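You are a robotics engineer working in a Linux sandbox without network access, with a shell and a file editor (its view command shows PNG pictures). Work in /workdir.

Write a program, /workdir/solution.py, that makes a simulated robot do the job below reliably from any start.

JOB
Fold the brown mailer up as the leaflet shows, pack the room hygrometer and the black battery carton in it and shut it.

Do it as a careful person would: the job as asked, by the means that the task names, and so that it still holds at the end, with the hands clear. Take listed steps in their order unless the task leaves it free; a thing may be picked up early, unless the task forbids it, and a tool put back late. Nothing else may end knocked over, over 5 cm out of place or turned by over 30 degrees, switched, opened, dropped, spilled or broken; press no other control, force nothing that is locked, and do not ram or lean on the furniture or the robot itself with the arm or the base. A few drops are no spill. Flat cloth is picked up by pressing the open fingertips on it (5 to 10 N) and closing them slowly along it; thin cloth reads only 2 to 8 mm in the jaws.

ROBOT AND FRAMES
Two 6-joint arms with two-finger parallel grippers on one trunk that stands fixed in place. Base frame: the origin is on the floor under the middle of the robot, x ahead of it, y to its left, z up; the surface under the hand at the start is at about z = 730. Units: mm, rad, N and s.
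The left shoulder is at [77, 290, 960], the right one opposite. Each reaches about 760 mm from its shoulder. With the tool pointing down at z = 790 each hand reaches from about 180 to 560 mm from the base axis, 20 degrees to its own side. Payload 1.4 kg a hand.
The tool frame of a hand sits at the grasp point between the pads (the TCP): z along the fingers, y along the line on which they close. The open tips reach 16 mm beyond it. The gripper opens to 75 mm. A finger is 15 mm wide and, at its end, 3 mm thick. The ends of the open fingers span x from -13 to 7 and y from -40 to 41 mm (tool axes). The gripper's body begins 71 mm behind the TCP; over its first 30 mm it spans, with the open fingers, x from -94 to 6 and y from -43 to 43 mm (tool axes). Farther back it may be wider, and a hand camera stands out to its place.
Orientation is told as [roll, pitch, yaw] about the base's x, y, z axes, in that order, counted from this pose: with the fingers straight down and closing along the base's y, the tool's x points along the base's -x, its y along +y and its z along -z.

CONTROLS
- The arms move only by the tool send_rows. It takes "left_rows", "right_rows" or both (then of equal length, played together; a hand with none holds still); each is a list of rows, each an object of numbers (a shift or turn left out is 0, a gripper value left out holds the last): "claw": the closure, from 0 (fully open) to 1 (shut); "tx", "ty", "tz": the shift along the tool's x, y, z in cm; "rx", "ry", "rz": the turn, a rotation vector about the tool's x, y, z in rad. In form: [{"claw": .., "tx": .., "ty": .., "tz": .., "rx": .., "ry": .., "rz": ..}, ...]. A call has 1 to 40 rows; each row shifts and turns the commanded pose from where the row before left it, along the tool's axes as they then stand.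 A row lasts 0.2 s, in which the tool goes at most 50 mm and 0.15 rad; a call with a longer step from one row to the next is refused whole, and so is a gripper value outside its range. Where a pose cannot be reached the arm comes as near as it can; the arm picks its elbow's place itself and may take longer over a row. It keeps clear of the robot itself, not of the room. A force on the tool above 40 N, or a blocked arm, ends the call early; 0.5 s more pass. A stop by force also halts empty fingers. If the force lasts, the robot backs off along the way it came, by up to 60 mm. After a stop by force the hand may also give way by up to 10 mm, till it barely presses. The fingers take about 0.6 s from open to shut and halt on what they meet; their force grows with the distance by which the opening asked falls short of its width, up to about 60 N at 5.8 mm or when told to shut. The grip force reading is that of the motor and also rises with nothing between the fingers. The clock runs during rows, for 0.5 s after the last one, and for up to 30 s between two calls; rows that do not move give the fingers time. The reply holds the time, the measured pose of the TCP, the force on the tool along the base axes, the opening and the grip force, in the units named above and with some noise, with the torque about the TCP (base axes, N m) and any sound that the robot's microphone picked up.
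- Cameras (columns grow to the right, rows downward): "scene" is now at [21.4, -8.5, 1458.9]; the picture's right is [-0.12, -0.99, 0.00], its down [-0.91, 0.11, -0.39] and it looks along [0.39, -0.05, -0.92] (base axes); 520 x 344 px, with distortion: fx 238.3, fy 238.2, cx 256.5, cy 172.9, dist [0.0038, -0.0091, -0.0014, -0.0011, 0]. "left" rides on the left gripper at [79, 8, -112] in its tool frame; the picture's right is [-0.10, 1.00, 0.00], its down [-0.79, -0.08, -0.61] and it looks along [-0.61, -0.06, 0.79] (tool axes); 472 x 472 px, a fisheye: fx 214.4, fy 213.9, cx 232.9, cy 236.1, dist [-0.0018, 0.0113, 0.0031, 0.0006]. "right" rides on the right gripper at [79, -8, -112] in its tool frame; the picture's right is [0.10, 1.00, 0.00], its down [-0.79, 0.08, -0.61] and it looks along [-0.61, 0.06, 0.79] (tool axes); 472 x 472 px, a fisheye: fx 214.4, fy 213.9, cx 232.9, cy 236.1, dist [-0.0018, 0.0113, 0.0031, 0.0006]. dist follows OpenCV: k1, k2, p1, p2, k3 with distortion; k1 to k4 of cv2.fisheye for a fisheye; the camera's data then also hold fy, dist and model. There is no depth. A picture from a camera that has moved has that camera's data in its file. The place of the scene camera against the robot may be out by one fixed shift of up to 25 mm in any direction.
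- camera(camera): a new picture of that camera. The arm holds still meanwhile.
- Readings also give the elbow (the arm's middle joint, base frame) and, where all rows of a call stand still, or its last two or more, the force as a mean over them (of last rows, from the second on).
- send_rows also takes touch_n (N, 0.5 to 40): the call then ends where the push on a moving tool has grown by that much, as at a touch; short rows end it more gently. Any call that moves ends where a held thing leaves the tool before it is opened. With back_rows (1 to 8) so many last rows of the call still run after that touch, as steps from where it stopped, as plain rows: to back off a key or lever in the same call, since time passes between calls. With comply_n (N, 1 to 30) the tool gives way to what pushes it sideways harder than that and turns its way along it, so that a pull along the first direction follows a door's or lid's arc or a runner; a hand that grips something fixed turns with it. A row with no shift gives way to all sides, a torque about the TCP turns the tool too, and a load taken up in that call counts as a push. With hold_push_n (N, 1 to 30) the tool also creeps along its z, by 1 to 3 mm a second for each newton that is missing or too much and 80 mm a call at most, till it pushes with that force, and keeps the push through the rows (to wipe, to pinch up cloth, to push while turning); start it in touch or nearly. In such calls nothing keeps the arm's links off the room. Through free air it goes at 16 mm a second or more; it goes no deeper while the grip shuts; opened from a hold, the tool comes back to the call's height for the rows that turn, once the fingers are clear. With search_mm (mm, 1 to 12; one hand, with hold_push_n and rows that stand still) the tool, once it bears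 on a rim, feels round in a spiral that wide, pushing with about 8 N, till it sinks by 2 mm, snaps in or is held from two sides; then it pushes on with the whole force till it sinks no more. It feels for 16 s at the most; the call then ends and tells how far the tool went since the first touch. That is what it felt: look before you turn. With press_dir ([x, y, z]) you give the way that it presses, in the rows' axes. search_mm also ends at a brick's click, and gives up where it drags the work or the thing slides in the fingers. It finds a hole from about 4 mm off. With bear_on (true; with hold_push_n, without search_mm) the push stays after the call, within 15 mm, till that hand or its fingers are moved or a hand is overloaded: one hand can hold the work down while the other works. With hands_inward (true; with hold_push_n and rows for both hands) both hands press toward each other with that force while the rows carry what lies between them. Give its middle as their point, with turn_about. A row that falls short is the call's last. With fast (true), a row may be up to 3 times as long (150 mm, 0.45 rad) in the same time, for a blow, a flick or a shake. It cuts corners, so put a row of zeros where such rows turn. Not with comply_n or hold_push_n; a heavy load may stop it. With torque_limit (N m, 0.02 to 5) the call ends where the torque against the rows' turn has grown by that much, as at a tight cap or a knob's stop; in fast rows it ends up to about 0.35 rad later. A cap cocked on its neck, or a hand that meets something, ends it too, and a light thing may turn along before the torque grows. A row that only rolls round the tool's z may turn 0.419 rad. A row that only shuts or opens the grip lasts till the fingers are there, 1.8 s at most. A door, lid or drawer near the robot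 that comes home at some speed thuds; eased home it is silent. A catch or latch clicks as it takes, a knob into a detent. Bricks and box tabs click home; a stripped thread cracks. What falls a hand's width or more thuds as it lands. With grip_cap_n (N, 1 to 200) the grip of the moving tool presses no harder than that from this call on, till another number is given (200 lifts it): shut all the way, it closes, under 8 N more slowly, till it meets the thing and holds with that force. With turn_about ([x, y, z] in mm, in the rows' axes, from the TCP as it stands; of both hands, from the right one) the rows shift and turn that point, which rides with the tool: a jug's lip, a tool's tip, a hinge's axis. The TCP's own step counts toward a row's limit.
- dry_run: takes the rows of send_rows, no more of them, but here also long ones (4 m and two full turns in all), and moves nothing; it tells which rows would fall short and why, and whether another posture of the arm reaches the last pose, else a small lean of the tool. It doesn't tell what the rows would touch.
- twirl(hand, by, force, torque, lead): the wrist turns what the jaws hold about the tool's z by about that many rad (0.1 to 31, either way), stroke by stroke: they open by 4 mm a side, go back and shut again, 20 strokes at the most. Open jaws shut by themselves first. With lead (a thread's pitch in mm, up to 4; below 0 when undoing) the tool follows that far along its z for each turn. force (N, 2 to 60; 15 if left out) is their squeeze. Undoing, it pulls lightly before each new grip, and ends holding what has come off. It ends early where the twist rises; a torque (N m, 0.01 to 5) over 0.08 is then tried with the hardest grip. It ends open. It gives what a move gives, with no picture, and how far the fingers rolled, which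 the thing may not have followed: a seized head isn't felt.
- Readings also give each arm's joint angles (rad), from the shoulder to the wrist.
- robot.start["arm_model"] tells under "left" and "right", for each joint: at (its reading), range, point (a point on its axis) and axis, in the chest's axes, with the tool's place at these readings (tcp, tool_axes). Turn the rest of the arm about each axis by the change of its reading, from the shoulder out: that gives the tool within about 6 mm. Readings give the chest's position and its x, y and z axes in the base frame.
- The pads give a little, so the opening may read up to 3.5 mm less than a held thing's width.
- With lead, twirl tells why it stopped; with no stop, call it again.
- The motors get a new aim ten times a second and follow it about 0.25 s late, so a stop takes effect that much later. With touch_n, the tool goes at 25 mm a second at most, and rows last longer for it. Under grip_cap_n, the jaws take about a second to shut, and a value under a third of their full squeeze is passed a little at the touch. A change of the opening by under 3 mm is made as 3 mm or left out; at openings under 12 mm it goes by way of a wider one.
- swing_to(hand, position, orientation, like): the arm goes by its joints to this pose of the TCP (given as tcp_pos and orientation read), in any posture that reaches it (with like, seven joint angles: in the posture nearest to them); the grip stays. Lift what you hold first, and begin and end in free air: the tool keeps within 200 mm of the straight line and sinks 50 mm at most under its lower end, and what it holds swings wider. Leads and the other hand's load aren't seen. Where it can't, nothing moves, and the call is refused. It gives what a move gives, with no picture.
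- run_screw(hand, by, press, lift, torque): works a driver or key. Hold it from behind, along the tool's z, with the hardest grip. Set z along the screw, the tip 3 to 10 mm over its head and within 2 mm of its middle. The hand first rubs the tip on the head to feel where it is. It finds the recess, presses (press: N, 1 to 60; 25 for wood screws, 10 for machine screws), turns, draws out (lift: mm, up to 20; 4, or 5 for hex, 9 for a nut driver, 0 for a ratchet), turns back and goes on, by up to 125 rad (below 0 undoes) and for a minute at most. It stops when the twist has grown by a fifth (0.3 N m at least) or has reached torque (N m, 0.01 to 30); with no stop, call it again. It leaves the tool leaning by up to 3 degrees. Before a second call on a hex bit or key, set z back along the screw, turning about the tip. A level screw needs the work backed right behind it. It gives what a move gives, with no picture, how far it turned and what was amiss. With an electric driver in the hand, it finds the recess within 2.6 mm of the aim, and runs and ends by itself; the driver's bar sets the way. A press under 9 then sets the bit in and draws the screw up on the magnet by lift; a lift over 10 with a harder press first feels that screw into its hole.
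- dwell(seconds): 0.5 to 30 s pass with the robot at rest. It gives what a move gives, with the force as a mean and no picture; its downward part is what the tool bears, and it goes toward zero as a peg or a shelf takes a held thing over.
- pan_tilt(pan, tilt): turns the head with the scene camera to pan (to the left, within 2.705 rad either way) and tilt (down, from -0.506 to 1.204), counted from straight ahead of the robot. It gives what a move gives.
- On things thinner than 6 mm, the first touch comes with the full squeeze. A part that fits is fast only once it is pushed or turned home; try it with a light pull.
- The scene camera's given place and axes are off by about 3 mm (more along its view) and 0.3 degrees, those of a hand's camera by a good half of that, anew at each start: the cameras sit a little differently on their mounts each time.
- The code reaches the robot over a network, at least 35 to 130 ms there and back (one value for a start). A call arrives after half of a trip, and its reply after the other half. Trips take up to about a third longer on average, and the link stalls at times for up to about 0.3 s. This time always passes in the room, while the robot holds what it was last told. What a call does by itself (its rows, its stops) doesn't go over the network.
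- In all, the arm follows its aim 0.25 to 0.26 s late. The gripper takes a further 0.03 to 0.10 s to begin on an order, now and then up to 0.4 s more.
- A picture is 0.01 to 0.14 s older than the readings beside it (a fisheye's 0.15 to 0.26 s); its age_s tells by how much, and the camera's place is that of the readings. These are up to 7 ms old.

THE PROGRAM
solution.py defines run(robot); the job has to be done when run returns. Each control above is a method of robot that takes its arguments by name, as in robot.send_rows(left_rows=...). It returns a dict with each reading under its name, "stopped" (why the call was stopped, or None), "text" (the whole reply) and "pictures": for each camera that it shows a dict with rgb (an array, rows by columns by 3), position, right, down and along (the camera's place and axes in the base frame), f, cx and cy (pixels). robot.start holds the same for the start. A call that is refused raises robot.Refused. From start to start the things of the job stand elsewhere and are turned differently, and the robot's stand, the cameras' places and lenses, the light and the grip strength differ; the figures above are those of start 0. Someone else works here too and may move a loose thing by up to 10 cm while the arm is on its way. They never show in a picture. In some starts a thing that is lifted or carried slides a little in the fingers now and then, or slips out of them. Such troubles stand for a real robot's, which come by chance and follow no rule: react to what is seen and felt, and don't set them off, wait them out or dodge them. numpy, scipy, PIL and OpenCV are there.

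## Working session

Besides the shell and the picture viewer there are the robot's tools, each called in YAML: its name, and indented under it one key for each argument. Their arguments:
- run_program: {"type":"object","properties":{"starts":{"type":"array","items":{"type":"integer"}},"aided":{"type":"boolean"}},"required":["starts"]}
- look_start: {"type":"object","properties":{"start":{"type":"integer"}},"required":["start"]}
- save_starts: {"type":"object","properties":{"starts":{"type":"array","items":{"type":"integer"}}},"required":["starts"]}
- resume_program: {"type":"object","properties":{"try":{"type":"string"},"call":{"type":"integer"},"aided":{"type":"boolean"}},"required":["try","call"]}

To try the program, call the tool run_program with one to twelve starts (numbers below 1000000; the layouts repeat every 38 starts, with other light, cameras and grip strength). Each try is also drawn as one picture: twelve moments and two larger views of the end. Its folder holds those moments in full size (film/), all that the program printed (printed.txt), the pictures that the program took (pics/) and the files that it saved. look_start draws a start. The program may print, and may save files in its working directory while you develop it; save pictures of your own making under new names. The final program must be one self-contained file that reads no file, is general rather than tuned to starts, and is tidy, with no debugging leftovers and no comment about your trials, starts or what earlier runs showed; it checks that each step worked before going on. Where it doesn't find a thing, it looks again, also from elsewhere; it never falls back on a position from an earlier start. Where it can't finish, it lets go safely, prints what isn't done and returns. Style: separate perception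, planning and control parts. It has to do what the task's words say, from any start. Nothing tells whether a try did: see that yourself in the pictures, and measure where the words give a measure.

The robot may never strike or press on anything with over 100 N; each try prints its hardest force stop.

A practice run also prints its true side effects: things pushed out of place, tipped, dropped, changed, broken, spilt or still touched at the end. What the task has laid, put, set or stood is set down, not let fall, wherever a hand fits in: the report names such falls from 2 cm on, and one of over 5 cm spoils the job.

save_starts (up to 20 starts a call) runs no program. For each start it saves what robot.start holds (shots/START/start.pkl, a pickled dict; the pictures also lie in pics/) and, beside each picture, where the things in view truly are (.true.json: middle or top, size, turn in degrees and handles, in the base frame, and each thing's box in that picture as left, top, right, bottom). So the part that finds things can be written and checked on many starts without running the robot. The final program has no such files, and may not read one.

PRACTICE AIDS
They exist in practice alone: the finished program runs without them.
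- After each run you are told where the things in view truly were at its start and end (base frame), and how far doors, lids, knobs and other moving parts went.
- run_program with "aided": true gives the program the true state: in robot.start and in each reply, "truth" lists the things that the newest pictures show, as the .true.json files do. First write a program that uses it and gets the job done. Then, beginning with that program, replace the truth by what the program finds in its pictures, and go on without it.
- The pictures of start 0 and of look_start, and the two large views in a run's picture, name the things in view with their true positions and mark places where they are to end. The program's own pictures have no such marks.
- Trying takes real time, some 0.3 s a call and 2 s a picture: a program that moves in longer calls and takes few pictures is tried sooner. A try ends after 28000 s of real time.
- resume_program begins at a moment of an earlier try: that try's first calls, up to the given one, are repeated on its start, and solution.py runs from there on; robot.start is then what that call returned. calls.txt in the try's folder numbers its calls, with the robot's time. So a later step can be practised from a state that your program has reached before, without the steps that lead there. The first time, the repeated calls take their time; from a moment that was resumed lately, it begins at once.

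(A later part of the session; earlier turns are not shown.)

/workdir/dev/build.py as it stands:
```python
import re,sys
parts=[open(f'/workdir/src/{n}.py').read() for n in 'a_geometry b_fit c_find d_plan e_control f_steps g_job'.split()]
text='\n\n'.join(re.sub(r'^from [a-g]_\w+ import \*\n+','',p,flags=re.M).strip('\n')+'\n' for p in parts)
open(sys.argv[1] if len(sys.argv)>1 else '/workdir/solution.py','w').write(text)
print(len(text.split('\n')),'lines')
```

resume_program:
  try: "130_start4057"
  call: 30
  aided: true

```text
start 4057: the program ran to its end; ended at 95 s after 18 calls; force stops 0; side effects: none; picture: runs/133_start4057/film.png
truly, at the start (base frame, mm): brown mailer middle [273.0, 132.0, 731.0], turned -64.0 degrees; room hygrometer middle [280.0, 402.0, 740.0], turned -145.0 degrees; brown mailer inside top [276.0, 134.0, 733.0], turned -64.0 degrees; black battery carton middle [270.0, -261.0, 738.0], turned -8.0 degrees; blue plug middle [374.0, -400.0, 736.0], turned 0.0 degrees; red plug middle [413.0, -428.0, 736.0], turned 0.0 degrees; yellow plug middle [452.0, -400.0, 736.0], turned 0.0 degrees; green plug middle [491.0, -430.0, 735.0], turned 0.0 degrees; brown mailer left back ear middle [299.0, 296.0, 731.0], turned to 0.0 degrees (shut 90.0, open 0.0); brown mailer left outer wall middle [210.0, 257.0, 731.0], turned to 0.0 degrees (shut 90.0, open 0.0); brown mailer left wall top middle [195.0, 289.0, 731.0], turned to 0.0 degrees (shut 90.0, open 0.0); brown mailer back wall middle [361.0, 176.0, 731.0], turned to -0.0 degrees (shut 90.0, open 0.0); brown mailer left lid wing middle [394.0, 327.0, 731.0], turned to 0.0 degrees (shut 90.0, open 0.0); brown mailer left inner wall middle [179.0, 319.0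, 731.0], turned to 0.0 degrees (shut 90.0, open 0.0); brown mailer lid middle [447.0, 219.0, 731.0], turned to 0.0 degrees (shut 90.0, open 0.0); brown mailer left front ear middle [126.0, 210.0, 731.0], turned to -0.0 degrees (shut 90.0, open 0.0)
truly, at the end (base frame, mm): brown mailer middle [328.0, 37.0, 732.0], turned -117.0 degrees; room hygrometer middle [280.0, 402.0, 740.0], turned -145.0 degrees; brown mailer inside top [331.0, 35.0, 733.0], turned -117.0 degrees; black battery carton middle [270.0, -261.0, 738.0], turned -8.0 degrees; brown mailer left front ear middle [301.0, 201.0, 734.0], turned to 0.0 degrees (shut 90.0, open 0.0); brown mailer front wall middle [240.0, 81.0, 734.0], turned to 4.3 degrees (shut 90.0, open 0.0); brown mailer left outer wall middle [390.0, 162.0, 732.0], turned to 0.0 degrees (shut 90.0, open 0.0); brown mailer left wall top middle [406.0, 194.0, 732.0], turned to 0.1 degrees (shut 90.0, open 0.0); brown mailer left inner wall middle [421.0, 224.0, 732.0], turned to 0.1 degrees (shut 90.0, open 0.0); brown mailer left back ear middle [474.0, 115.0, 732.0], turned to 0.0 degrees (shut 90.0, open 0.0); brown mailer back wall middle [416.0, -7.0, 732.0], turned to -0.0 degrees (shut 90.0, open 0.0); brown mailer right front ear middle [181.0, -40.0, 734.0], turned to 0.2 degrees (shut 90.0, open 0.0); brown mailer right outer wall middle [265.0, -88.0, 732.0], turned to 0.0 degrees (shut 90.0, open 0.0); blue plug middle [374.0, -400.0, 736.0], turned 0.0 degrees; brown mailer right wall top middle [250.0, -119.0, 732.0], turned to 0.2 degrees (shut 90.0, open 0.0); red plug middle [413.0, -428.0, 736.0], turned 0.0 degrees
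truly, parts that move: brown mailer left back ear turns from 90 (shut) to 0 (open) degrees: 0 at the start, 0 to 0 on the way, 0 at the end; brown mailer left outer wall turns from 90 (shut) to 0 (open) degrees: 0 at the start, 0 to 0 on the way, 0 at the end; brown mailer left wall top turns from 90 (shut) to 0 (open) degrees: 0 at the start, 0 to 0.1 on the way, 0.1 at the end; brown mailer back wall turns from 90 (shut) to 0 (open) degrees: -0 at the start, -0 to -0 on the way, -0 at the end; brown mailer left lid wing turns from 90 (shut) to 0 (open) degrees: 0 at the start, 0 to 0 on the way, 0 at the end; brown mailer left inner wall turns from 90 (shut) to 0 (open) degrees: 0 at the start, 0 to 0.1 on the way, 0.1 at the end; brown mailer lid turns from 90 (shut) to 0 (open) degrees: 0 at the start, 0 to 0 on the way, 0 at the end; brown mailer left front ear turns from 90 (shut) to 0 (open) degrees: -0 at the start, -0 to -0 on the way, 0 at the end
```

resume_program:
  try: "130_start4054"
  call: 12
  aided: true

```text
start 4054: the program ran to its end; ended at 54 s after 18 calls; force stops 0; side effects: none; picture: runs/134_start4054/film.png
truly, at the start (base frame, mm): brown mailer middle [314.0, 4.0, 731.0], turned -67.0 degrees; room hygrometer middle [316.0, 338.0, 740.0], turned -164.0 degrees; brown mailer inside top [317.0, 6.0, 733.0], turned -67.0 degrees; black battery carton middle [366.0, -301.0, 738.0], turned 16.0 degrees; brown mailer right outer wall middle [369.0, -124.0, 731.0], turned to 0.0 degrees (shut 90.0, open 0.0); brown mailer right wall top middle [383.0, -156.0, 731.0], turned to 0.0 degrees (shut 90.0, open 0.0); brown mailer left back ear middle [349.0, 166.0, 731.0], turned to 0.0 degrees (shut 90.0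, open 0.0); brown mailer right inner wall middle [396.0, -188.0, 731.0], turned to 0.0 degrees (shut 90.0, open 0.0); brown mailer right front ear middle [278.0, -158.0, 731.0], turned to -0.0 degrees (shut 90.0, open 0.0); brown mailer left lid wing middle [446.0, 192.0, 731.0], turned to 0.0 degrees (shut 90.0, open 0.0); brown mailer left outer wall middle [258.0, 133.0, 731.0], turned to 0.0 degrees (shut 90.0, open 0.0); brown mailer right back ear middle [456.0, -81.0, 731.0], turned to 0.0 degrees (shut 90.0, open 0.0); brown mailer left wall top middle [244.0, 165.0, 731.0], turned to 0.0 degrees (shut 90.0, open 0.0); brown mailer left inner wall middle [231.0, 196.0, 731.0], turned to 0.0 degrees (shut 90.0, open 0.0); brown mailer back wall middle [404.0, 43.0, 731.0], turned to -0.0 degrees (shut 90.0, open 0.0); brown mailer front wall middle [224.0, -35.0, 731.0], turned to 0.0 degrees (shut 90.0, open 0.0)
truly, at the end (base frame, mm): brown mailer middle [384.0, 16.0, 732.0], turned -84.0 degrees; room hygrometer middle [316.0, 338.0, 740.0], turned -164.0 degrees; brown mailer inside top [388.0, 16.0, 733.0], turned -84.0 degrees; black battery carton middle [366.0, -301.0, 738.0], turned 16.0 degrees; brown mailer right front ear middle [303.0, -129.0, 734.0], turned to 0.1 degrees (shut 90.0, open 0.0); brown mailer front wall middle [287.0, 5.0, 734.0], turned to 4.8 degrees (shut 90.0, open 0.0); brown mailer right outer wall middle [399.0, -123.0, 732.0], turned to 0.0 degrees (shut 90.0, open 0.0); brown mailer right wall top middle [403.0, -158.0, 732.0], turned to 0.1 degrees (shut 90.0, open 0.0); brown mailer right inner wall middle [407.0, -192.0, 732.0], turned to 0.0 degrees (shut 90.0, open 0.0); brown mailer right back ear middle [495.0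, -108.0, 732.0], turned to 0.0 degrees (shut 90.0, open 0.0); brown mailer back wall middle [482.0, 27.0, 732.0], turned to -0.0 degrees (shut 90.0, open 0.0); brown mailer left front ear middle [273.0, 140.0, 734.0], turned to 0.0 degrees (shut 90.0, open 0.0); brown mailer left outer wall middle [369.0, 155.0, 732.0], turned to 0.0 degrees (shut 90.0, open 0.0); brown mailer left wall top middle [365.0, 190.0, 732.0], turned to 0.0 degrees (shut 90.0, open 0.0); brown mailer left back ear middle [466.0, 161.0, 732.0], turned to 0.0 degrees (shut 90.0, open 0.0); shield roof middle [445.0, 498.0, 738.0], turned -90.0 degrees
truly, parts that move: brown mailer right outer wall turns from 90 (shut) to 0 (open) degrees: 0 at the start, 0 to 0 on the way, 0 at the end; brown mailer right wall top turns from 90 (shut) to 0 (open) degrees: 0 at the start, 0 to 0.1 on the way, 0.1 at the end; brown mailer left back ear turns from 90 (shut) to 0 (open) degrees: 0 at the start, 0 to 0 on the way, 0 at the end; brown mailer right inner wall turns from 90 (shut) to 0 (open) degrees: 0 at the start, 0 to 0 on the way, 0 at the end; brown mailer right front ear turns from 90 (shut) to 0 (open) degrees: -0 at the start, -0 to 0.1 on the way, 0.1 at the end; brown mailer left lid wing turns from 90 (shut) to 0 (open) degrees: 0 at the start, 0 to 0 on the way, 0 at the end; brown mailer left outer wall turns from 90 (shut) to 0 (open) degrees: 0 at the start, 0 to 0 on the way, 0 at the end; brown mailer right back ear turns from 90 (shut) to 0 (open) degrees: 0 at the start, 0 to 0 on the way, 0 at the end
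```

```bash
cd /workdir && cat runs/133_*/log.txt runs/134_*/log.txt | grep -v 'front:1\|front:20\|END' | cut -c1-130; cp sol_122.py solution.py
```

```text
32 LOOK l q0.59 c6 n109 tip -89,-140,30 box0,5,2,y1 
41 pinch_front:21 l -86,-135,-3 e-2,0,-3 F1,-4,19 g70/4 box-1,5,2,y1   
42 pinch_front:25 l -84,-67,-1 e0,-7,-2 F-3,0,21 g66/10 box-1,5,2,y1 F=5  
43 pinch_front:25 l -84,-59,-5 e0,1,-7 F-1,1,14 g39 box-1,4,2,y1   
44 pinch_front:25 l -84,-63,-7 e0,-3,-8 F-1,-1,13 g17 box0,3,2,y1   
45 pinch_front:30 l -84,-65,-6 e0,-5,-7 F-1,-2,13 g0/43 box-1,3,2,y1   
46 pinch_front:32 l -84,-55,22 e0,5,1 F0,0,-2 g75 box-1,6,2,y-0   
47 pinch_front:33 l -82,-55,74 e2,5,2 F0,3,0 g75 box-1,6,2,y-0   
48 LOOK l q0.53 c0 n122 s41,36,39,39 tip -79,-53,75 box0,8,2,y-0  F~7(4)/0.3
14 LOOK r q0.53 c4 n104 tip 92,-140,28 box2,2,2,y0 
23 pinch_front:21 r 90,-135,-3 e6,0,-3 F2,-5,24 g67/6 box2,1,2,y0   
24 pinch_front:25 r 91,-67,-3 e7,-6,-4 F3,-5,25 g67/4 box2,1,2,y0 F=4  
25 pinch_front:25 r 88,-57,-4 e4,3,-6 F2,-1,18 g44 box2,1,2,y0   
26 pinch_front:25 r 87,-59,-6 e3,1,-7 F1,-1,14 g22 box2,0,2,y0   
27 pinch_front:30 r 89,-61,-7 e5,-1,-8 F-1,-2,13 g0/32 box2,0,2,y0   
28 pinch_front:32 r 81,-54,20 e-3,6,-1 F0,1,-2 g75 box1,3,2,y0   
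29 pinch_front:33 r 82,-58,75 e-2,2,4 F0,3,0 g75 box1,3,2,y0   
30 LOOK r q0.51 c1 n121 s35,32,35,35 tip 82,-60,77 box3,2,2,y0  F~4(5)/0.4
```

```bash
cd /workdir && cp solution.py /tmp/prev_solution.py && md5sum solution.py sol_122.py && python3 dev/build.py && cp solution.py sol_135.py && wc solution.py && diff sol_122.py sol_135.py; awk 'length>120' solution.py | wc -l; grep -n "open(\|pickle\|imwrite\|np.load\|truth" solution.py
```

```text
cb68bc27f55a0decfb980160b3ed923b  solution.py
cb68bc27f55a0decfb980160b3ed923b  sol_122.py
2354 lines
  2353  13805 110651 solution.py
693c693
<         return share(patch, colour) > 0.15 and share(patch - rest, colour - self.colour) > 0.25
---
>         return share(patch, colour) > 0.15 and share(patch - rest, colour - self.colour) > 0.18
993a994,1001
> def retreat_key(belief, hand, p, axes, tip, by):
>     """The end of a retreat from card between the jaws: back along the fingers, or more steeply along
>     the card where the trunk or the arm's reach is in the way."""
>     upward = UP - axes[:, 1] * axes[2, 1]
>     keys = [Key(p + by * unit(steep * upward - axes[:, 2]), axes, tip=tip) for steep in (0, 0.3, 0.7, 1.5)]
>     return max(keys, key=lambda key: min(3, ease(belief, belief.place, hand, key)))
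> 
> 
1480,1482c1488,1489
<     p, axes = rig.aim(hand)
<     rig.move(hand, Key(force=NO_FORCE), Key(gap=gap, rows=3), Key(p - axes[:, 2] * by), Key(gap=OPEN, rows=2),
<              grip_cap_n=200)
---
>     away = retreat_key(rig.belief, hand, *rig.aim(hand), rig.arms[hand].tip, by)
>     rig.move(hand, Key(force=NO_FORCE), Key(gap=gap, rows=3), away, Key(gap=OPEN, rows=2), grip_cap_n=200)
1512c1519
<     states = (0, 0, 0), (20, 5, 5), (48, 10, 10), (50, 48, 20), (50, 48, 52), (50, 36, 68), (12, 12, 62), (90, 82, 98)
---
>     states = (0, 0, 0), (20, 5, 5), (48, 10, 10), (50, 48, 20), (50, 48, 52), (50, 36, 68), (12, 12, 62), (5, 92, 2), (90, 82, 98)
1720c1727
<              back_ear_key(hand, folds, 168, 3), rest=2)
---
>              back_ear_key(hand, folds, 168, 6), rest=2)
1869,1870c1876,1877
<         if rig.gap(hand) > 20:
<             raise Trouble(f"the {hand} wall does not fold flat")
---
>         if not 5.5 < rig.gap(hand) < 20:
>             raise Trouble(f"the {hand} wall is not folded over the ears")
2209,2210c2216,2220
<         for name, fold in (("fe", fold_front_ear), ("be", fold_back_ear)):
<             if not any(self.folds[hand[0] + name] > 78 or fold(rig, hand) > 78 for _ in range(3)):
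---
>         for name, fold in ((hand[0] + "fe", fold_front_ear), (hand[0] + "be", fold_back_ear)):
>             for _ in range(3):
>                 if self.folds[name] < 83:
>                     fold(rig, hand)
>             if self.folds[name] < 78:
2222a2233,2234
>         if self.wall_hand:
>             return
2306c2318
<         (first_wall, "rolling one side wall", ["F", "B", "lo", "ro"]),
---
>         (first_wall, "rolling one side wall", ["F", "B"]),
2316c2328
<         for again in range(4):
---
>         for again in range(6):
32
```

```bash
cd /workdir && awk 'length>120 {print length": "NR": "$0}' solution.py | sort -n | tail -40; grep -n "states = (0, 0, 0)" -r src/*.py; sed -n 1,60p solution.py
```

```text
121: 426:         self.panels, self.found, self.weights = STROKE_PANEL[evidence.strokes[seen]], found[seen], evidence.weights[seen]
121: 864:     outer, top = np.interp(angle, (0, 50, 104), (0, 36, 90)), np.interp(angle, (0, 50, 104, 195, 270), (0, 7, 7, 95, 90))
122: 1305:             if joint_margin(joints, self.belief.limits(hand)) > 0.02 and trunk_gap(hand, *chain(hand, joints)[:2])[0] > 0:
122: 1726:     rig.move(hand, start, *(back_ear_key(hand, folds, angle, 1.5) for angle in np.linspace(max(25, folds[name]), 168, 8)),
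122: 1984:     """Carries the held item low over the table and round the lid's wing, lifts it over the side wall and sets it down."""
122: 637:     local = cv2.GaussianBlur(light * bare, (0, 0), 10 / top.cell) / (cv2.GaussianBlur(bare, (0, 0), 10 / top.cell) + 1e-3)
122: 692:         patch, rest = hues(range(low + 2, high - 1, 2)), np.median(hues(range(3 - self.size[1] // 2, low - 2, 3)), axis=0)
123: 1031:             effort = 0.02 * norm(place[:2] - here[:2]) + 0.04 * abs(wrapped(place[2] - here[2])) + 0.1 * abs(place[2] + 90)
123: 1913:     rig.move(hand, Key(force=NO_FORCE), Key(gap=40, rows=4), wall_grip(hand, z=110), Key(gap=OPEN), rest=2, grip_cap_n=200)
124: 1441:         around = [here + vec(x, y, yaw) for x in range(-100, 101, 50) for y in range(-100, 101, 50) for yaw in (-15, 0, 15)]
124: 2108:     rig.move(hand, *(wedge_key(hand, lid, 120, lid - 26, 0, 2) for lid in (13, 20, 27, 34, 41, 48, 55, 62, 68, 74)), rest=2)
124: 452:             likeness = gaussian_filter1d(maximum_filter1d(evidence.likeness, 2 * int(blur) + 1, axis=1), 0.7 * blur, axis=1)
126: 2042:     rig.move(hand, *(wing_key(hand, folds, back) for back in (140, 115, 90, 65) if back < angle), Key(at(hand, 150, 10, 210)),
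126: 2111:     rig.move(hand, *(Key(p, about(X, lean) @ sided(hand, 90, 25), -3 * UP, gap + wider, finger(axes, gap + wider, UP), rows=2)
127: 1082:             least = min(ease(belief, place, hand, Key(nook.spot + z * UP, axes, tip=TIP)) for place in places for z in (0, 70))
127: 1094:     pair = max(((left, right) for left in lefts for right in rights if left[1] is not right[1]), key=lambda pair: merit(*pair))
127: 1632:     rig.move(hand, Key(pivot, force=-12 * UP, gap=OPEN, tip=inner(OPEN), rows=4), Key(pivot + 20 * UP, force=NO_FORCE), rest=0)
128: 746:         inside, outside, aloof = (top.cell * cv2.distanceTransform(mask, cv2.DIST_L2, 5) for mask in (free, 1 - free, 1 - tall))
129: 2063:     rig.move(hand, Key(force=NO_FORCE), Key(gap=50, rows=4), Key(wing_hover(hand, folds).p), Key(wing_hover(hand, folds, 150).p))
130: 1519:     states = (0, 0, 0), (20, 5, 5), (48, 10, 10), (50, 48, 20), (50, 48, 52), (50, 36, 68), (12, 12, 62), (5, 92, 2), (90, 82, 98)
130: 1578:     rig.play({hand: [Key(start + 12 * UP, gap=0), Key(start, rows=2), Key(force=down)] for hand, start in starts.items()}, rest=2)
130: 1672:     rig.trim(hand, Key(start), *(front_push_key(hand, *how) for how in ((90, 1), (105, 2), (120, 3), (132, 4), (140, 7))), rest=2)
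132: 1125:     poses = [Key(at(hand, PINCH_U, -140, z), start, -force * UP, tip=finger(start, OPEN, -Y, 6)) for z, force in ((0, 22), (30, 0))]
132: 2126:     return slit_shows(rig.top_view(hand, picture, (*(rig.belief.place[:2] - 160), WALL + 2), 2, (160, 160)), rig.belief.place, hand)
132: 840:     return Key(p, sided(hand, 0, np.interp(angle, (90, 170), (48, 25)), np.interp(angle, (60, 150), (18, 0))), force * way, tip=TIP)
133: 1132:              (hand, hover(at(hand, 198, HALF_WIDTH + 25, 20), back_ear_key(hand, {}, 25).axes)), (hand, back_ear_key(hand, {}, 168))]
133: 1153:         wall_grip(hand), set_down_key(hand, 10, 100), lid_grip(hand, folds), wing_key(hand, folds, -25), wing_key(hand, folds, 170))]
135: 1873:             rig.move(hand, Key(force=NO_FORCE), Key(gap=22, rows=2), wall_grip(hand, z=18), Key(gap=0, rows=4), rest=3, grip_cap_n=200)
136: 1625:             rig.move(hand, Key(pivot, pinch_axes(hand, lean + more), force * down, tip=inner(rig.gap(hand)), rows=3), rest=0, **options)
136: 830:     return Key(front_point(-68 * SIDE[hand], FRONT_LEVER, angle, -CARD / 2), axes, force * way, OPEN, finger(axes, OPEN, -Y, 6), rows=3)
138: 2180:                 rig.first_seen = placed(BLANK, rig.belief.place), [item.corners(spot) for item, spot in spots.items() if spot is not None]
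140: 1230:             rows.append(dict(zip(("tx", "ty", "tz", "rx", "ry", "rz", "claw"), map(float, [*shift, *spin, np.clip(1 - gap / OPEN, 0, 1)]))))
src/f_steps.py:55:    states = (0, 0, 0), (20, 5, 5), (48, 10, 10), (50, 48, 20), (50, 48, 52), (50, 36, 68), (12, 12, 62), (5, 92, 2), (90, 82, 98)
"""Folds the brown mailer, packs the hygrometer and the battery carton in it and shuts it.

Lengths are in mm and fold angles in degrees. The box frame lies on the table under the middle of
the mailer's bottom: u to the right, v toward the lid, z up.
"""
import re
from contextlib import suppress

import cv2
import numpy as np
from scipy.ndimage import gaussian_filter1d, maximum_filter1d
from scipy.optimize import least_squares
from scipy.spatial.transform import Rotation

# ============================================================================================
# Geometry: rotations, the arms, the mailer
# ============================================================================================

rad, deg, norm = np.radians, np.degrees, np.linalg.norm


def vec(*values):
    return np.array(values, float)


def turn(rotvec):
    return cv2.Rodrigues(np.array(rotvec, float))[0]


def rotvec_of(matrix):
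    return Rotation.from_matrix(matrix).as_rotvec()


def about(axis, angle):
    """The rotation by an angle in degrees."""
    return turn(np.array(axis, float) * rad(angle))


def wrapped(angle, period=360):
    return (angle + period / 2) % period - period / 2


X, Y, UP = np.eye(3)
TABLE_Z = 730.0
SIDE = {"left": 1.0, "right": -1.0}
OTHER = {"left": "right", "right": "left"}
TOOL_DOWN = np.diag([-1.0, 1.0, -1.0])
TOOL_IN_WRIST = np.array([[0, 0, 1.0], [0, 1, 0], [-1, 0, 0]])
WRIST = vec(44, 0, 166.3)
JOINT_LOW = vec(-2.583, -1.536, 0.42, -1.536, 0.035, -2.059)
JOINT_HIGH = vec(3.019, 2.059, 3.054, 1.536, 3.107, 2.059)
JOINT_STIFFNESS = vec(78, 75, 75, 15, 13, 10)
UPPER_ARM, FOREARM, FOREARM_KINK = 264.0, np.hypot(244.9, 60), np.arctan2(60, 244.9)


def shoulder(hand):
    return vec(60, 300 * SIDE[hand], 960)


def chain(hand, q):
```

run_program:
  starts: [5021,5031,5045,5052,5053,5018,5024,5027,5034,5038,5041,5048]
  aided: false

```text
start 5021: the program ran to its end; ended at 680 s after 352 calls; force stops 0; side effects: none; picture: runs/135_start5021/film.png
truly, at the start (base frame, mm): brown mailer middle [383.0, 107.0, 731.0], turned -93.0 degrees; room hygrometer middle [391.0, 439.0, 740.0], turned -163.0 degrees; brown mailer inside top [387.0, 107.0, 733.0], turned -93.0 degrees; black battery carton middle [382.0, -193.0, 738.0], turned -78.0 degrees; brown mailer right front ear middle [279.0, -23.0, 731.0], turned to -0.0 degrees (shut 90.0, open 0.0); brown mailer right wall top middle [374.0, -68.0, 731.0], turned to 0.0 degrees (shut 90.0, open 0.0); brown mailer right outer wall middle [375.0, -33.0, 731.0], turned to 0.0 degrees (shut 90.0, open 0.0); brown mailer right inner wall middle [372.0, -102.0, 731.0], turned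 to 0.0 degrees (shut 90.0, open 0.0); brown mailer front wall middle [285.0, 112.0, 731.0], turned to 0.0 degrees (shut 90.0, open 0.0); brown mailer right back ear middle [472.0, -33.0, 731.0], turned to 0.0 degrees (shut 90.0, open 0.0); brown mailer back wall middle [481.0, 102.0, 731.0], turned to -0.0 degrees (shut 90.0, open 0.0); brown mailer left inner wall middle [394.0, 316.0, 731.0], turned to 0.0 degrees (shut 90.0, open 0.0); brown mailer left front ear middle [294.0, 247.0, 731.0], turned to -0.0 degrees (shut 90.0, open 0.0); brown mailer left wall top middle [392.0, 281.0, 731.0], turned to 0.0 degrees (shut 90.0, open 0.0); shield roof middle [495.0, 598.0, 738.0], turned -90.0 degrees; brown mailer right lid wing middle [572.0, -24.0, 731.0], turned to 0.0 degrees (shut 90.0, open 0.0)
truly, at the end (base frame, mm): brown mailer middle [379.0, 59.0, 731.0], turned -92.0 degrees; black battery carton middle [369.0, 15.0, 741.0], turned -2.0 degrees; blue plug middle [474.0, -350.0, 736.0], turned 0.0 degrees; shield roof middle [495.0, 598.0, 738.0], turned -90.0 degrees; red plug middle [513.0, -378.0, 736.0], turned 0.0 degrees; brown mailer left wall top middle [383.0, 164.0, 795.0], turned to 81.8 degrees (shut 90.0, open 0.0); spacer middle [484.0, 700.0, 743.0], turned -90.0 degrees; brown mailer left front ear middle [346.0, 165.0, 762.0], turned to 89.6 degrees (shut 90.0, open 0.0); thumb nut middle [568.0, 570.0, 737.0], turned -90.0 degrees; yellow plug middle [552.0, -350.0, 736.0], turned 0.0 degrees; brown mailer left outer wall middle [383.0, 168.0, 763.0], turned to 89.6 degrees (shut 90.0, open 0.0); brown mailer left inner wall middle [383.0, 160.0, 764.0], turned to 97.5 degrees (shut 90.0, open 0.0); brown mailer left lid wing middle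 [382.0, 156.0, 769.0], turned to 89.1 degrees (shut 90.0, open 0.0); thumb nut middle [568.0, 630.0, 737.0], turned -90.0 degrees; spacer middle [528.0, 700.0, 743.0], turned -90.0 degrees; green plug middle [591.0, -380.0, 735.0], turned 0.0 degrees
truly, parts that move: brown mailer right front ear turns from 90 (shut) to 0 (open) degrees: -0 at the start, -7.3 to 172 on the way, 89.6 at the end; brown mailer right wall top turns from 90 (shut) to 0 (open) degrees: 0 at the start, 0 to 99.4 on the way, 81.5 at the end; brown mailer right outer wall turns from 90 (shut) to 0 (open) degrees: 0 at the start, 0 to 90.4 on the way, 89.6 at the end; brown mailer right inner wall turns from 90 (shut) to 0 (open) degrees: 0 at the start, 0 to 107.6 on the way, 97.7 at the end; brown mailer front wall turns from 90 (shut) to 0 (open) degrees: 0 at the start, 0 to 146.4 on the way, 89.3 at the end; brown mailer right back ear turns from 90 (shut) to 0 (open) degrees: 0 at the start, 0 to 172 on the way, 89.6 at the end; brown mailer back wall turns from 90 (shut) to 0 (open) degrees: -0 at the start, -0 to 91.2 on the way, 91.1 at the end; brown mailer left inner wall turns from 90 (shut) to 0 (open) degrees: 0 at the start, 0 to 106.6 on the way, 97.5 at the end
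The mailer is folded, packed and shut.

start 5031: the program ran to its end; ended at 738 s after 383 calls; force stops 0; side effects: none; picture: runs/135_start5031/film.png
truly, at the start (base frame, mm): brown mailer middle [338.0, 69.0, 731.0], turned -101.0 degrees; room hygrometer middle [265.0, 370.0, 740.0], turned 85.0 degrees; brown mailer inside top [342.0, 68.0, 733.0], turned -101.0 degrees; black battery carton middle [359.0, -254.0, 738.0], turned -44.0 degrees; brown mailer right front ear middle [218.0, -45.0, 731.0], turned to -0.0 degrees (shut 90.0, open 0.0); brown mailer right outer wall middle [312.0, -68.0, 731.0], turned to 0.0 degrees (shut 90.0, open 0.0); brown mailer right wall top middle [306.0, -103.0, 731.0], turned to 0.0 degrees (shut 90.0, open 0.0); brown mailer right inner wall middle [299.0, -136.0, 731.0], turned to 0.0 degrees (shut 90.0, open 0.0); brown mailer left outer wall middle [364.0, 207.0, 731.0], turned to 0.0 degrees (shut 90.0, open 0.0); brown mailer left wall top middle [371.0, 241.0, 731.0], turned to 0.0 degrees (shut 90.0, open 0.0); brown mailer front wall middle [242.0, 87.0, 731.0], turned to 0.0 degrees (shut 90.0, open 0.0); brown mailer left front ear middle [268.0, 220.0, 731.0], turned to -0.0 degrees (shut 90.0, open 0.0); brown mailer left inner wall middle [377.0, 275.0, 731.0], turned to 0.0 degrees (shut 90.0, open 0.0); brown mailer right back ear middle [408.0, -81.0, 731.0], turned to 0.0 degrees (shut 90.0, open 0.0); brown mailer left back ear middle [458.0, 184.0, 731.0], turned to 0.0 degrees (shut 90.0, open 0.0); brown mailer back wall middle [435.0, 51.0, 731.0], turned to -0.0 degrees (shut 90.0, open 0.0)
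truly, at the end (base frame, mm): brown mailer middle [384.0, 24.0, 731.0], turned -93.0 degrees; blue plug middle [374.0, -400.0, 736.0], turned 0.0 degrees; shield roof middle [395.0, 548.0, 738.0], turned -90.0 degrees; red plug middle [413.0, -428.0, 736.0], turned 0.0 degrees; yellow plug middle [452.0, -400.0, 736.0], turned 0.0 degrees; thumb nut middle [468.0, 520.0, 737.0], turned -90.0 degrees; thumb nut middle [468.0, 580.0, 737.0], turned -90.0 degrees; green plug middle [491.0, -430.0, 735.0], turned 0.0 degrees; right peg strip middle [450.0, 650.0, 736.0], turned -90.0 degrees; spacer middle [472.0, 650.0, 743.0], turned -90.0 degrees; solar cell middle [528.0, 550.0, 735.0], turned -90.0 degrees; spacer middle [516.0, 650.0, 743.0], turned -90.0 degrees; shield base middle [415.0, 760.0, 787.0], turned -90.0 degrees; bronze filter cap middle [520.0, 698.0, 740.0], turned -90.0 degrees; brown mailer left wall top middle [390.0, 129.0, 795.0], turned to 81.5 degrees (shut 90.0, open 0.0); brown mailer left front ear middle [354.0, 132.0, 762.0], turned to 89.6 degrees (shut 90.0, open 0.0)
truly, parts that move: brown mailer right front ear turns from 90 (shut) to 0 (open) degrees: -0 at the start, -24.9 to 172 on the way, 89.6 at the end; brown mailer right outer wall turns from 90 (shut) to 0 (open) degrees: 0 at the start, -0.3 to 90.4 on the way, 89.6 at the end; brown mailer right wall top turns from 90 (shut) to 0 (open) degrees: 0 at the start, 0 to 99.4 on the way, 80.5 at the end; brown mailer right inner wall turns from 90 (shut) to 0 (open) degrees: 0 at the start, 0 to 110.5 on the way, 98.8 at the end; brown mailer left outer wall turns from 90 (shut) to 0 (open) degrees: 0 at the start, -0.5 to 90.4 on the way, 89.6 at the end; brown mailer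 left wall top turns from 90 (shut) to 0 (open) degrees: 0 at the start, 0 to 99.1 on the way, 81.5 at the end; brown mailer front wall turns from 90 (shut) to 0 (open) degrees: 0 at the start, 0 to 147.3 on the way, 89.2 at the end; brown mailer left front ear turns from 90 (shut) to 0 (open) degrees: -0 at the start, -24.9 to 172 on the way, 89.6 at the end
The mailer is folded, packed and shut.

start 5045: the program ran to its end; ended at 752 s after 386 calls; force stops 0; side effects: none; picture: runs/135_start5045/film.png
truly, at the start (base frame, mm): brown mailer middle [273.0, 132.0, 731.0], turned -64.0 degrees; room hygrometer middle [280.0, 402.0, 740.0], turned -145.0 degrees; brown mailer inside top [276.0, 134.0, 733.0], turned -64.0 degrees; black battery carton middle [270.0, -261.0, 738.0], turned -8.0 degrees; blue plug middle [374.0, -400.0, 736.0], turned 0.0 degrees; red plug middle [413.0, -428.0, 736.0], turned 0.0 degrees; yellow plug middle [452.0, -400.0, 736.0], turned 0.0 degrees; green plug middle [491.0, -430.0, 735.0], turned 0.0 degrees; brown mailer left back ear middle [299.0, 296.0, 731.0], turned to 0.0 degrees (shut 90.0, open 0.0); brown mailer left lid wing middle [394.0, 327.0, 731.0], turned to 0.0 degrees (shut 90.0, open 0.0); brown mailer left outer wall middle [210.0, 257.0, 731.0], turned to 0.0 degrees (shut 90.0, open 0.0); brown mailer left wall top middle [195.0, 289.0, 731.0], turned to 0.0 degrees (shut 90.0, open 0.0); brown mailer left inner wall middle [179.0, 319.0, 731.0], turned to 0.0 degrees (shut 90.0, open 0.0); brown mailer back wall middle [360.0, 176.0, 731.0], turned to -0.0 degrees (shut 90.0, open 0.0); brown mailer lid middle [447.0, 219.0, 731.0], turned to 0.0 degrees (shut 90.0, open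 0.0); brown mailer left front ear middle [126.0, 210.0, 731.0], turned to -0.0 degrees (shut 90.0, open 0.0)
truly, at the end (base frame, mm): brown mailer middle [394.0, 43.0, 731.0], turned -91.0 degrees; black battery carton middle [383.0, -5.0, 741.0], turned -2.0 degrees; blue plug middle [374.0, -400.0, 736.0], turned 0.0 degrees; shield roof middle [395.0, 548.0, 738.0], turned -90.0 degrees; red plug middle [413.0, -428.0, 736.0], turned 0.0 degrees; yellow plug middle [452.0, -400.0, 736.0], turned 0.0 degrees; thumb nut middle [468.0, 520.0, 737.0], turned -90.0 degrees; green plug middle [491.0, -430.0, 735.0], turned 0.0 degrees; thumb nut middle [468.0, 580.0, 737.0], turned -90.0 degrees; right peg strip middle [450.0, 650.0, 736.0], turned -90.0 degrees; spacer middle [472.0, 650.0, 743.0], turned -90.0 degrees; solar cell middle [528.0, 550.0, 735.0], turned -90.0 degrees; spacer middle [516.0, 650.0, 743.0], turned -90.0 degrees; shield base middle [415.0, 760.0, 787.0], turned -90.0 degrees; brown mailer left wall top middle [397.0, 149.0, 795.0], turned to 82.1 degrees (shut 90.0, open 0.0); brown mailer left front ear middle [360.0, 149.0, 762.0], turned to 89.6 degrees (shut 90.0, open 0.0)
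truly, parts that move: brown mailer left back ear turns from 90 (shut) to 0 (open) degrees: 0 at the start, 0 to 172 on the way, 89.6 at the end; brown mailer left lid wing turns from 90 (shut) to 0 (open) degrees: 0 at the start, 0 to 172 on the way, 89.9 at the end; brown mailer left outer wall turns from 90 (shut) to 0 (open) degrees: 0 at the start, 0 to 90.4 on the way, 89.6 at the end; brown mailer left wall top turns from 90 (shut) to 0 (open) degrees: 0 at the start, 0 to 98.6 on the way, 82.1 at the end; brown mailer left inner wall turns from 90 (shut) to 0 (open) degrees: 0 at the start, 0 to 99.9 on the way, 97.2 at the end; brown mailer back wall turns from 90 (shut) to 0 (open) degrees: -0 at the start, -0.1 to 91.2 on the way, 91.2 at the end; brown mailer lid turns from 90 (shut) to 0 (open) degrees: 0 at the start, -1.4 to 90.8 on the way, 90.8 at the end; brown mailer left front ear turns from 90 (shut) to 0 (open) degrees: -0 at the start, -27.3 to 172 on the way, 89.6 at the end
The mailer is folded, packed and shut.

start 5052: the program ran to its end; ended at 1000 s after 572 calls; force stops 0; side effects: none; picture: runs/135_start5052/film.png
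truly, at the start (base frame, mm): brown mailer middle [454.0, 24.0, 731.0], turned -136.0 degrees; room hygrometer middle [491.0, 297.0, 740.0], turned -106.0 degrees; brown mailer inside top [457.0, 21.0, 733.0], turned -136.0 degrees; black battery carton middle [458.0, -345.0, 738.0], turned 143.0 degrees; brown mailer right wall top middle [328.0, -97.0, 731.0], turned to 0.0 degrees (shut 90.0, open 0.0); brown mailer right inner wall middle [304.0, -121.0, 731.0], turned to 0.0 degrees (shut 90.0, open 0.0); brown mailer right outer wall middle [353.0, -73.0, 731.0], turned to 0.0 degrees (shut 90.0, open 0.0); brown mailer front wall middle [386.0, 95.0, 731.0], turned to 0.0 degrees (shut 90.0, open 0.0); brown mailer right front ear middle [290.0, 0.0, 731.0], turned to -0.0 degrees (shut 90.0, open 0.0); brown mailer right back ear middle [424.0, -139.0, 731.0], turned to 0.0 degrees (shut 90.0, open 0.0); brown mailer left front ear middle [484.0, 187.0, 731.0], turned to -0.0 degrees (shut 90.0, open 0.0); brown mailer left outer wall middle [555.0, 122.0, 731.0], turned to 0.0 degrees (shut 90.0, open 0.0); brown mailer left wall top middle [580.0, 146.0, 731.0], turned to 0.0 degrees (shut 90.0, open 0.0); brown mailer back wall middle [522.0, -46.0, 731.0], turned to -0.0 degrees (shut 90.0, open 0.0); brown mailer right lid wing middle [503.0, -201.0, 731.0], turned to 0.0 degrees (shut 90.0, open 0.0); brown mailer left inner wall middle [604.0, 170.0, 731.0], turned to 0.0 degrees (shut 90.0, open 0.0)
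truly, at the end (base frame, mm): brown mailer middle [396.0, 1.0, 731.0], turned -93.0 degrees; room hygrometer middle [389.0, 43.0, 743.0], turned -180.0 degrees; black battery carton middle [384.0, -47.0, 741.0], turned 176.0 degrees; blue plug middle [524.0, -500.0, 736.0], turned 0.0 degrees; spacer middle [534.0, 550.0, 743.0], turned -90.0 degrees; shield roof middle [545.0, 448.0, 738.0], turned -90.0 degrees; red plug middle [563.0, -528.0, 736.0], turned 0.0 degrees; spacer middle [578.0, 550.0, 743.0], turned -90.0 degrees; yellow plug middle [602.0, -500.0, 736.0], turned 0.0 degrees; right peg strip middle [600.0, 550.0, 736.0], turned -90.0 degrees; shield base middle [565.0, 660.0, 787.0], turned -90.0 degrees; thumb nut middle [618.0, 480.0, 737.0], turned -90.0 degrees; thumb nut middle [618.0, 420.0, 737.0], turned -90.0 degrees; spacer middle [622.0, 550.0, 743.0], turned -90.0 degrees; brown mailer right wall top middle [391.0, -104.0, 795.0], turned to 80.6 degrees (shut 90.0, open 0.0); brown mailer left wall top middle [401.0, 106.0, 795.0], turned to 82.0 degrees (shut 90.0, open 0.0)
truly, parts that move: brown mailer right wall top turns from 90 (shut) to 0 (open) degrees: 0 at the start, 0 to 99.6 on the way, 80.6 at the end; brown mailer right inner wall turns from 90 (shut) to 0 (open) degrees: 0 at the start, 0 to 109.7 on the way, 98.7 at the end; brown mailer right outer wall turns from 90 (shut) to 0 (open) degrees: 0 at the start, 0 to 90.4 on the way, 89.6 at the end; brown mailer front wall turns from 90 (shut) to 0 (open) degrees: 0 at the start, 0 to 147.7 on the way, 89.2 at the end; brown mailer right front ear turns from 90 (shut) to 0 (open) degrees: -0 at the start, -19.8 to 171.5 on the way, 89.6 at the end; brown mailer right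 back ear turns from 90 (shut) to 0 (open) degrees: 0 at the start, 0 to 172 on the way, 89.6 at the end; brown mailer left front ear turns from 90 (shut) to 0 (open) degrees: -0 at the start, -26.1 to 167.2 on the way, 89.6 at the end; brown mailer left outer wall turns from 90 (shut) to 0 (open) degrees: 0 at the start, 0 to 90.4 on the way, 89.6 at the end
Trouble in raising the front wall: the front wall does not stay up
Trouble in raising the front wall: the left hand cannot reach far enough
The mailer is folded, packed and shut.

start 5053: the program ran to its end; ended at 693 s after 374 calls; force stops 0; side effects: none; picture: runs/135_start5053/film.png
truly, at the start (base frame, mm): brown mailer middle [362.0, 122.0, 731.0], turned -57.0 degrees; room hygrometer middle [358.0, 413.0, 740.0], turned 78.0 degrees; brown mailer inside top [365.0, 124.0, 733.0], turned -57.0 degrees; black battery carton middle [365.0, -259.0, 738.0], turned 132.0 degrees; brown mailer right front ear middle [353.0, -44.0, 731.0], turned to -0.0 degrees (shut 90.0, open 0.0); brown mailer front wall middle [280.0, 69.0, 731.0], turned to 0.0 degrees (shut 90.0, open 0.0); brown mailer right outer wall middle [437.0, 4.0, 731.0], turned to 0.0 degrees (shut 90.0, open 0.0); brown mailer left outer wall middle [287.0, 240.0, 731.0], turned to 0.0 degrees (shut 90.0, open 0.0); brown mailer right wall top middle [456.0, -26.0, 731.0], turned to 0.0 degrees (shut 90.0, open 0.0); brown mailer left wall top middle [268.0, 269.0, 731.0], turned to 0.0 degrees (shut 90.0, open 0.0); brown mailer left back ear middle [371.0, 287.0, 731.0], turned to 0.0 degrees (shut 90.0, open 0.0); brown mailer right inner wall middle [475.0, -55.0, 731.0], turned to 0.0 degrees (shut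 90.0, open 0.0); brown mailer left inner wall middle [249.0, 298.0, 731.0], turned to 0.0 degrees (shut 90.0, open 0.0); brown mailer left front ear middle [208.0, 183.0, 731.0], turned to -0.0 degrees (shut 90.0, open 0.0); brown mailer back wall middle [445.0, 174.0, 731.0], turned to -0.0 degrees (shut 90.0, open 0.0); brown mailer left lid wing middle [462.0, 329.0, 731.0], turned to 0.0 degrees (shut 90.0, open 0.0)
truly, at the end (base frame, mm): brown mailer middle [378.0, 83.0, 731.0], turned -90.0 degrees; blue plug middle [474.0, -400.0, 736.0], turned 0.0 degrees; shield roof middle [495.0, 548.0, 738.0], turned -90.0 degrees; red plug middle [513.0, -428.0, 736.0], turned 0.0 degrees; brown mailer left wall top middle [378.0, 188.0, 795.0], turned to 82.1 degrees (shut 90.0, open 0.0); spacer middle [484.0, 650.0, 743.0], turned -90.0 degrees; brown mailer left front ear middle [341.0, 188.0, 762.0], turned to 89.6 degrees (shut 90.0, open 0.0); brown mailer left outer wall middle [378.0, 192.0, 763.0], turned to 89.6 degrees (shut 90.0, open 0.0); brown mailer left inner wall middle [378.0, 185.0, 764.0], turned to 97.2 degrees (shut 90.0, open 0.0); brown mailer left lid wing middle [378.0, 181.0, 769.0], turned to 89.1 degrees (shut 90.0, open 0.0); yellow plug middle [552.0, -400.0, 736.0], turned 0.0 degrees; thumb nut middle [568.0, 520.0, 737.0], turned -90.0 degrees; spacer middle [528.0, 650.0, 743.0], turned -90.0 degrees; thumb nut middle [568.0, 580.0, 737.0], turned -90.0 degrees; green plug middle [591.0, -430.0, 735.0], turned 0.0 degrees; right peg strip middle [550.0, 650.0, 736.0], turned -90.0 degrees
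truly, parts that move: brown mailer right front ear turns from 90 (shut) to 0 (open) degrees: -0 at the start, -13.8 to 169.4 on the way, 89.6 at the end; brown mailer front wall turns from 90 (shut) to 0 (open) degrees: 0 at the start, 0 to 148.2 on the way, 89.2 at the end; brown mailer right outer wall turns from 90 (shut) to 0 (open) degrees: 0 at the start, -0.3 to 90.4 on the way, 89.6 at the end; brown mailer left outer wall turns from 90 (shut) to 0 (open) degrees: 0 at the start, 0 to 90.4 on the way, 89.6 at the end; brown mailer right wall top turns from 90 (shut) to 0 (open) degrees: 0 at the start, 0 to 99 on the way, 80.6 at the end; brown mailer left wall top turns from 90 (shut) to 0 (open) degrees: 0 at the start, 0 to 99.2 on the way, 82.1 at the end; brown mailer left back ear turns from 90 (shut) to 0 (open) degrees: 0 at the start, 0 to 172 on the way, 89.6 at the end; brown mailer right inner wall turns from 90 (shut) to 0 (open) degrees: 0 at the start, 0 to 108.8 on the way, 98.6 at the end
The mailer is folded, packed and shut.

start 5018: the program ran to its end; ended at 710 s after 373 calls; force stops 0; side effects: none; picture: runs/135_start5018/film.png
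truly, at the start (base frame, mm): brown mailer middle [386.0, -88.0, 731.0], turned -110.0 degrees; room hygrometer middle [356.0, 325.0, 740.0], turned 175.0 degrees; brown mailer inside top [390.0, -89.0, 733.0], turned -110.0 degrees; black battery carton middle [393.0, -377.0, 738.0], turned -125.0 degrees; brown mailer right wall top middle [325.0, -252.0, 731.0], turned to 0.0 degrees (shut 90.0, open 0.0); brown mailer left front ear middle [342.0, 72.0, 731.0], turned to -0.0 degrees (shut 90.0, open 0.0); brown mailer right inner wall middle [314.0, -284.0, 731.0], turned to 0.0 degrees (shut 90.0, open 0.0); brown mailer right outer wall middle [337.0, -219.0, 731.0], turned to 0.0 degrees (shut 90.0, open 0.0); brown mailer right back ear middle [430.0, -248.0, 731.0], turned to 0.0 degrees (shut 90.0, open 0.0); brown mailer left wall top middle [447.0, 76.0, 731.0], turned to 0.0 degrees (shut 90.0, open 0.0); brown mailer left outer wall middle [434.0, 43.0, 731.0], turned to 0.0 degrees (shut 90.0, open 0.0); brown mailer left inner wall middle [458.0, 108.0, 731.0], turned to 0.0 degrees (shut 90.0, open 0.0); brown mailer right front ear middle [249.0, -181.0, 731.0], turned to -0.0 degrees (shut 90.0, open 0.0); brown mailer right lid wing middle [528.0, -269.0, 731.0], turned to 0.0 degrees (shut 90.0, open 0.0); brown mailer front wall middle [294.0, -54.0, 731.0], turned to 0.0 degrees (shut 90.0, open 0.0); brown mailer back wall middle [478.0, -122.0, 731.0], turned to -0.0 degrees (shut 90.0, open 0.0)
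truly, at the end (base frame, mm): brown mailer middle [434.0, -67.0, 731.0], turned -89.0 degrees; black battery carton middle [424.0, -118.0, 741.0], turned -2.0 degrees; blue plug middle [424.0, -500.0, 736.0], turned 0.0 degrees; spacer middle [434.0, 550.0, 743.0], turned -90.0 degrees; shield roof middle [445.0, 448.0, 738.0], turned -90.0 degrees; red plug middle [463.0, -528.0, 736.0], turned 0.0 degrees; spacer middle [478.0, 550.0, 743.0], turned -90.0 degrees; yellow plug middle [502.0, -500.0, 736.0], turned 0.0 degrees; right peg strip middle [500.0, 550.0, 736.0], turned -90.0 degrees; thumb nut middle [518.0, 480.0, 737.0], turned -90.0 degrees; spacer middle [522.0, 550.0, 743.0], turned -90.0 degrees; thumb nut middle [518.0, 420.0, 737.0], turned -90.0 degrees; shield base middle [465.0, 660.0, 787.0], turned -90.0 degrees; green plug middle [541.0, -530.0, 735.0], turned 0.0 degrees; spacer middle [566.0, 550.0, 743.0], turned -90.0 degrees; brown mailer right wall top middle [435.0, -172.0, 795.0], turned to 82.0 degrees (shut 90.0, open 0.0)
truly, parts that move: brown mailer right wall top turns from 90 (shut) to 0 (open) degrees: 0 at the start, 0 to 98.9 on the way, 82 at the end; brown mailer left front ear turns from 90 (shut) to 0 (open) degrees: -0 at the start, -22.5 to 171.9 on the way, 89.6 at the end; brown mailer right inner wall turns from 90 (shut) to 0 (open) degrees: 0 at the start, 0 to 109.2 on the way, 97.3 at the end; brown mailer right outer wall turns from 90 (shut) to 0 (open) degrees: 0 at the start, -0.2 to 90.4 on the way, 89.6 at the end; brown mailer right back ear turns from 90 (shut) to 0 (open) degrees: 0 at the start, 0 to 172 on the way, 89.6 at the end; brown mailer left wall top turns from 90 (shut) to 0 (open) degrees: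 0 at the start, 0 to 99.6 on the way, 81.2 at the end; brown mailer left outer wall turns from 90 (shut) to 0 (open) degrees: 0 at the start, 0 to 90.4 on the way, 89.6 at the end; brown mailer left inner wall turns from 90 (shut) to 0 (open) degrees: 0 at the start, 0 to 99.5 on the way, 98 at the end
The mailer is folded, packed and shut.

start 5024: the program ran to its end; ended at 743 s after 397 calls; force stops 0; side effects: none; picture: runs/135_start5024/film.png
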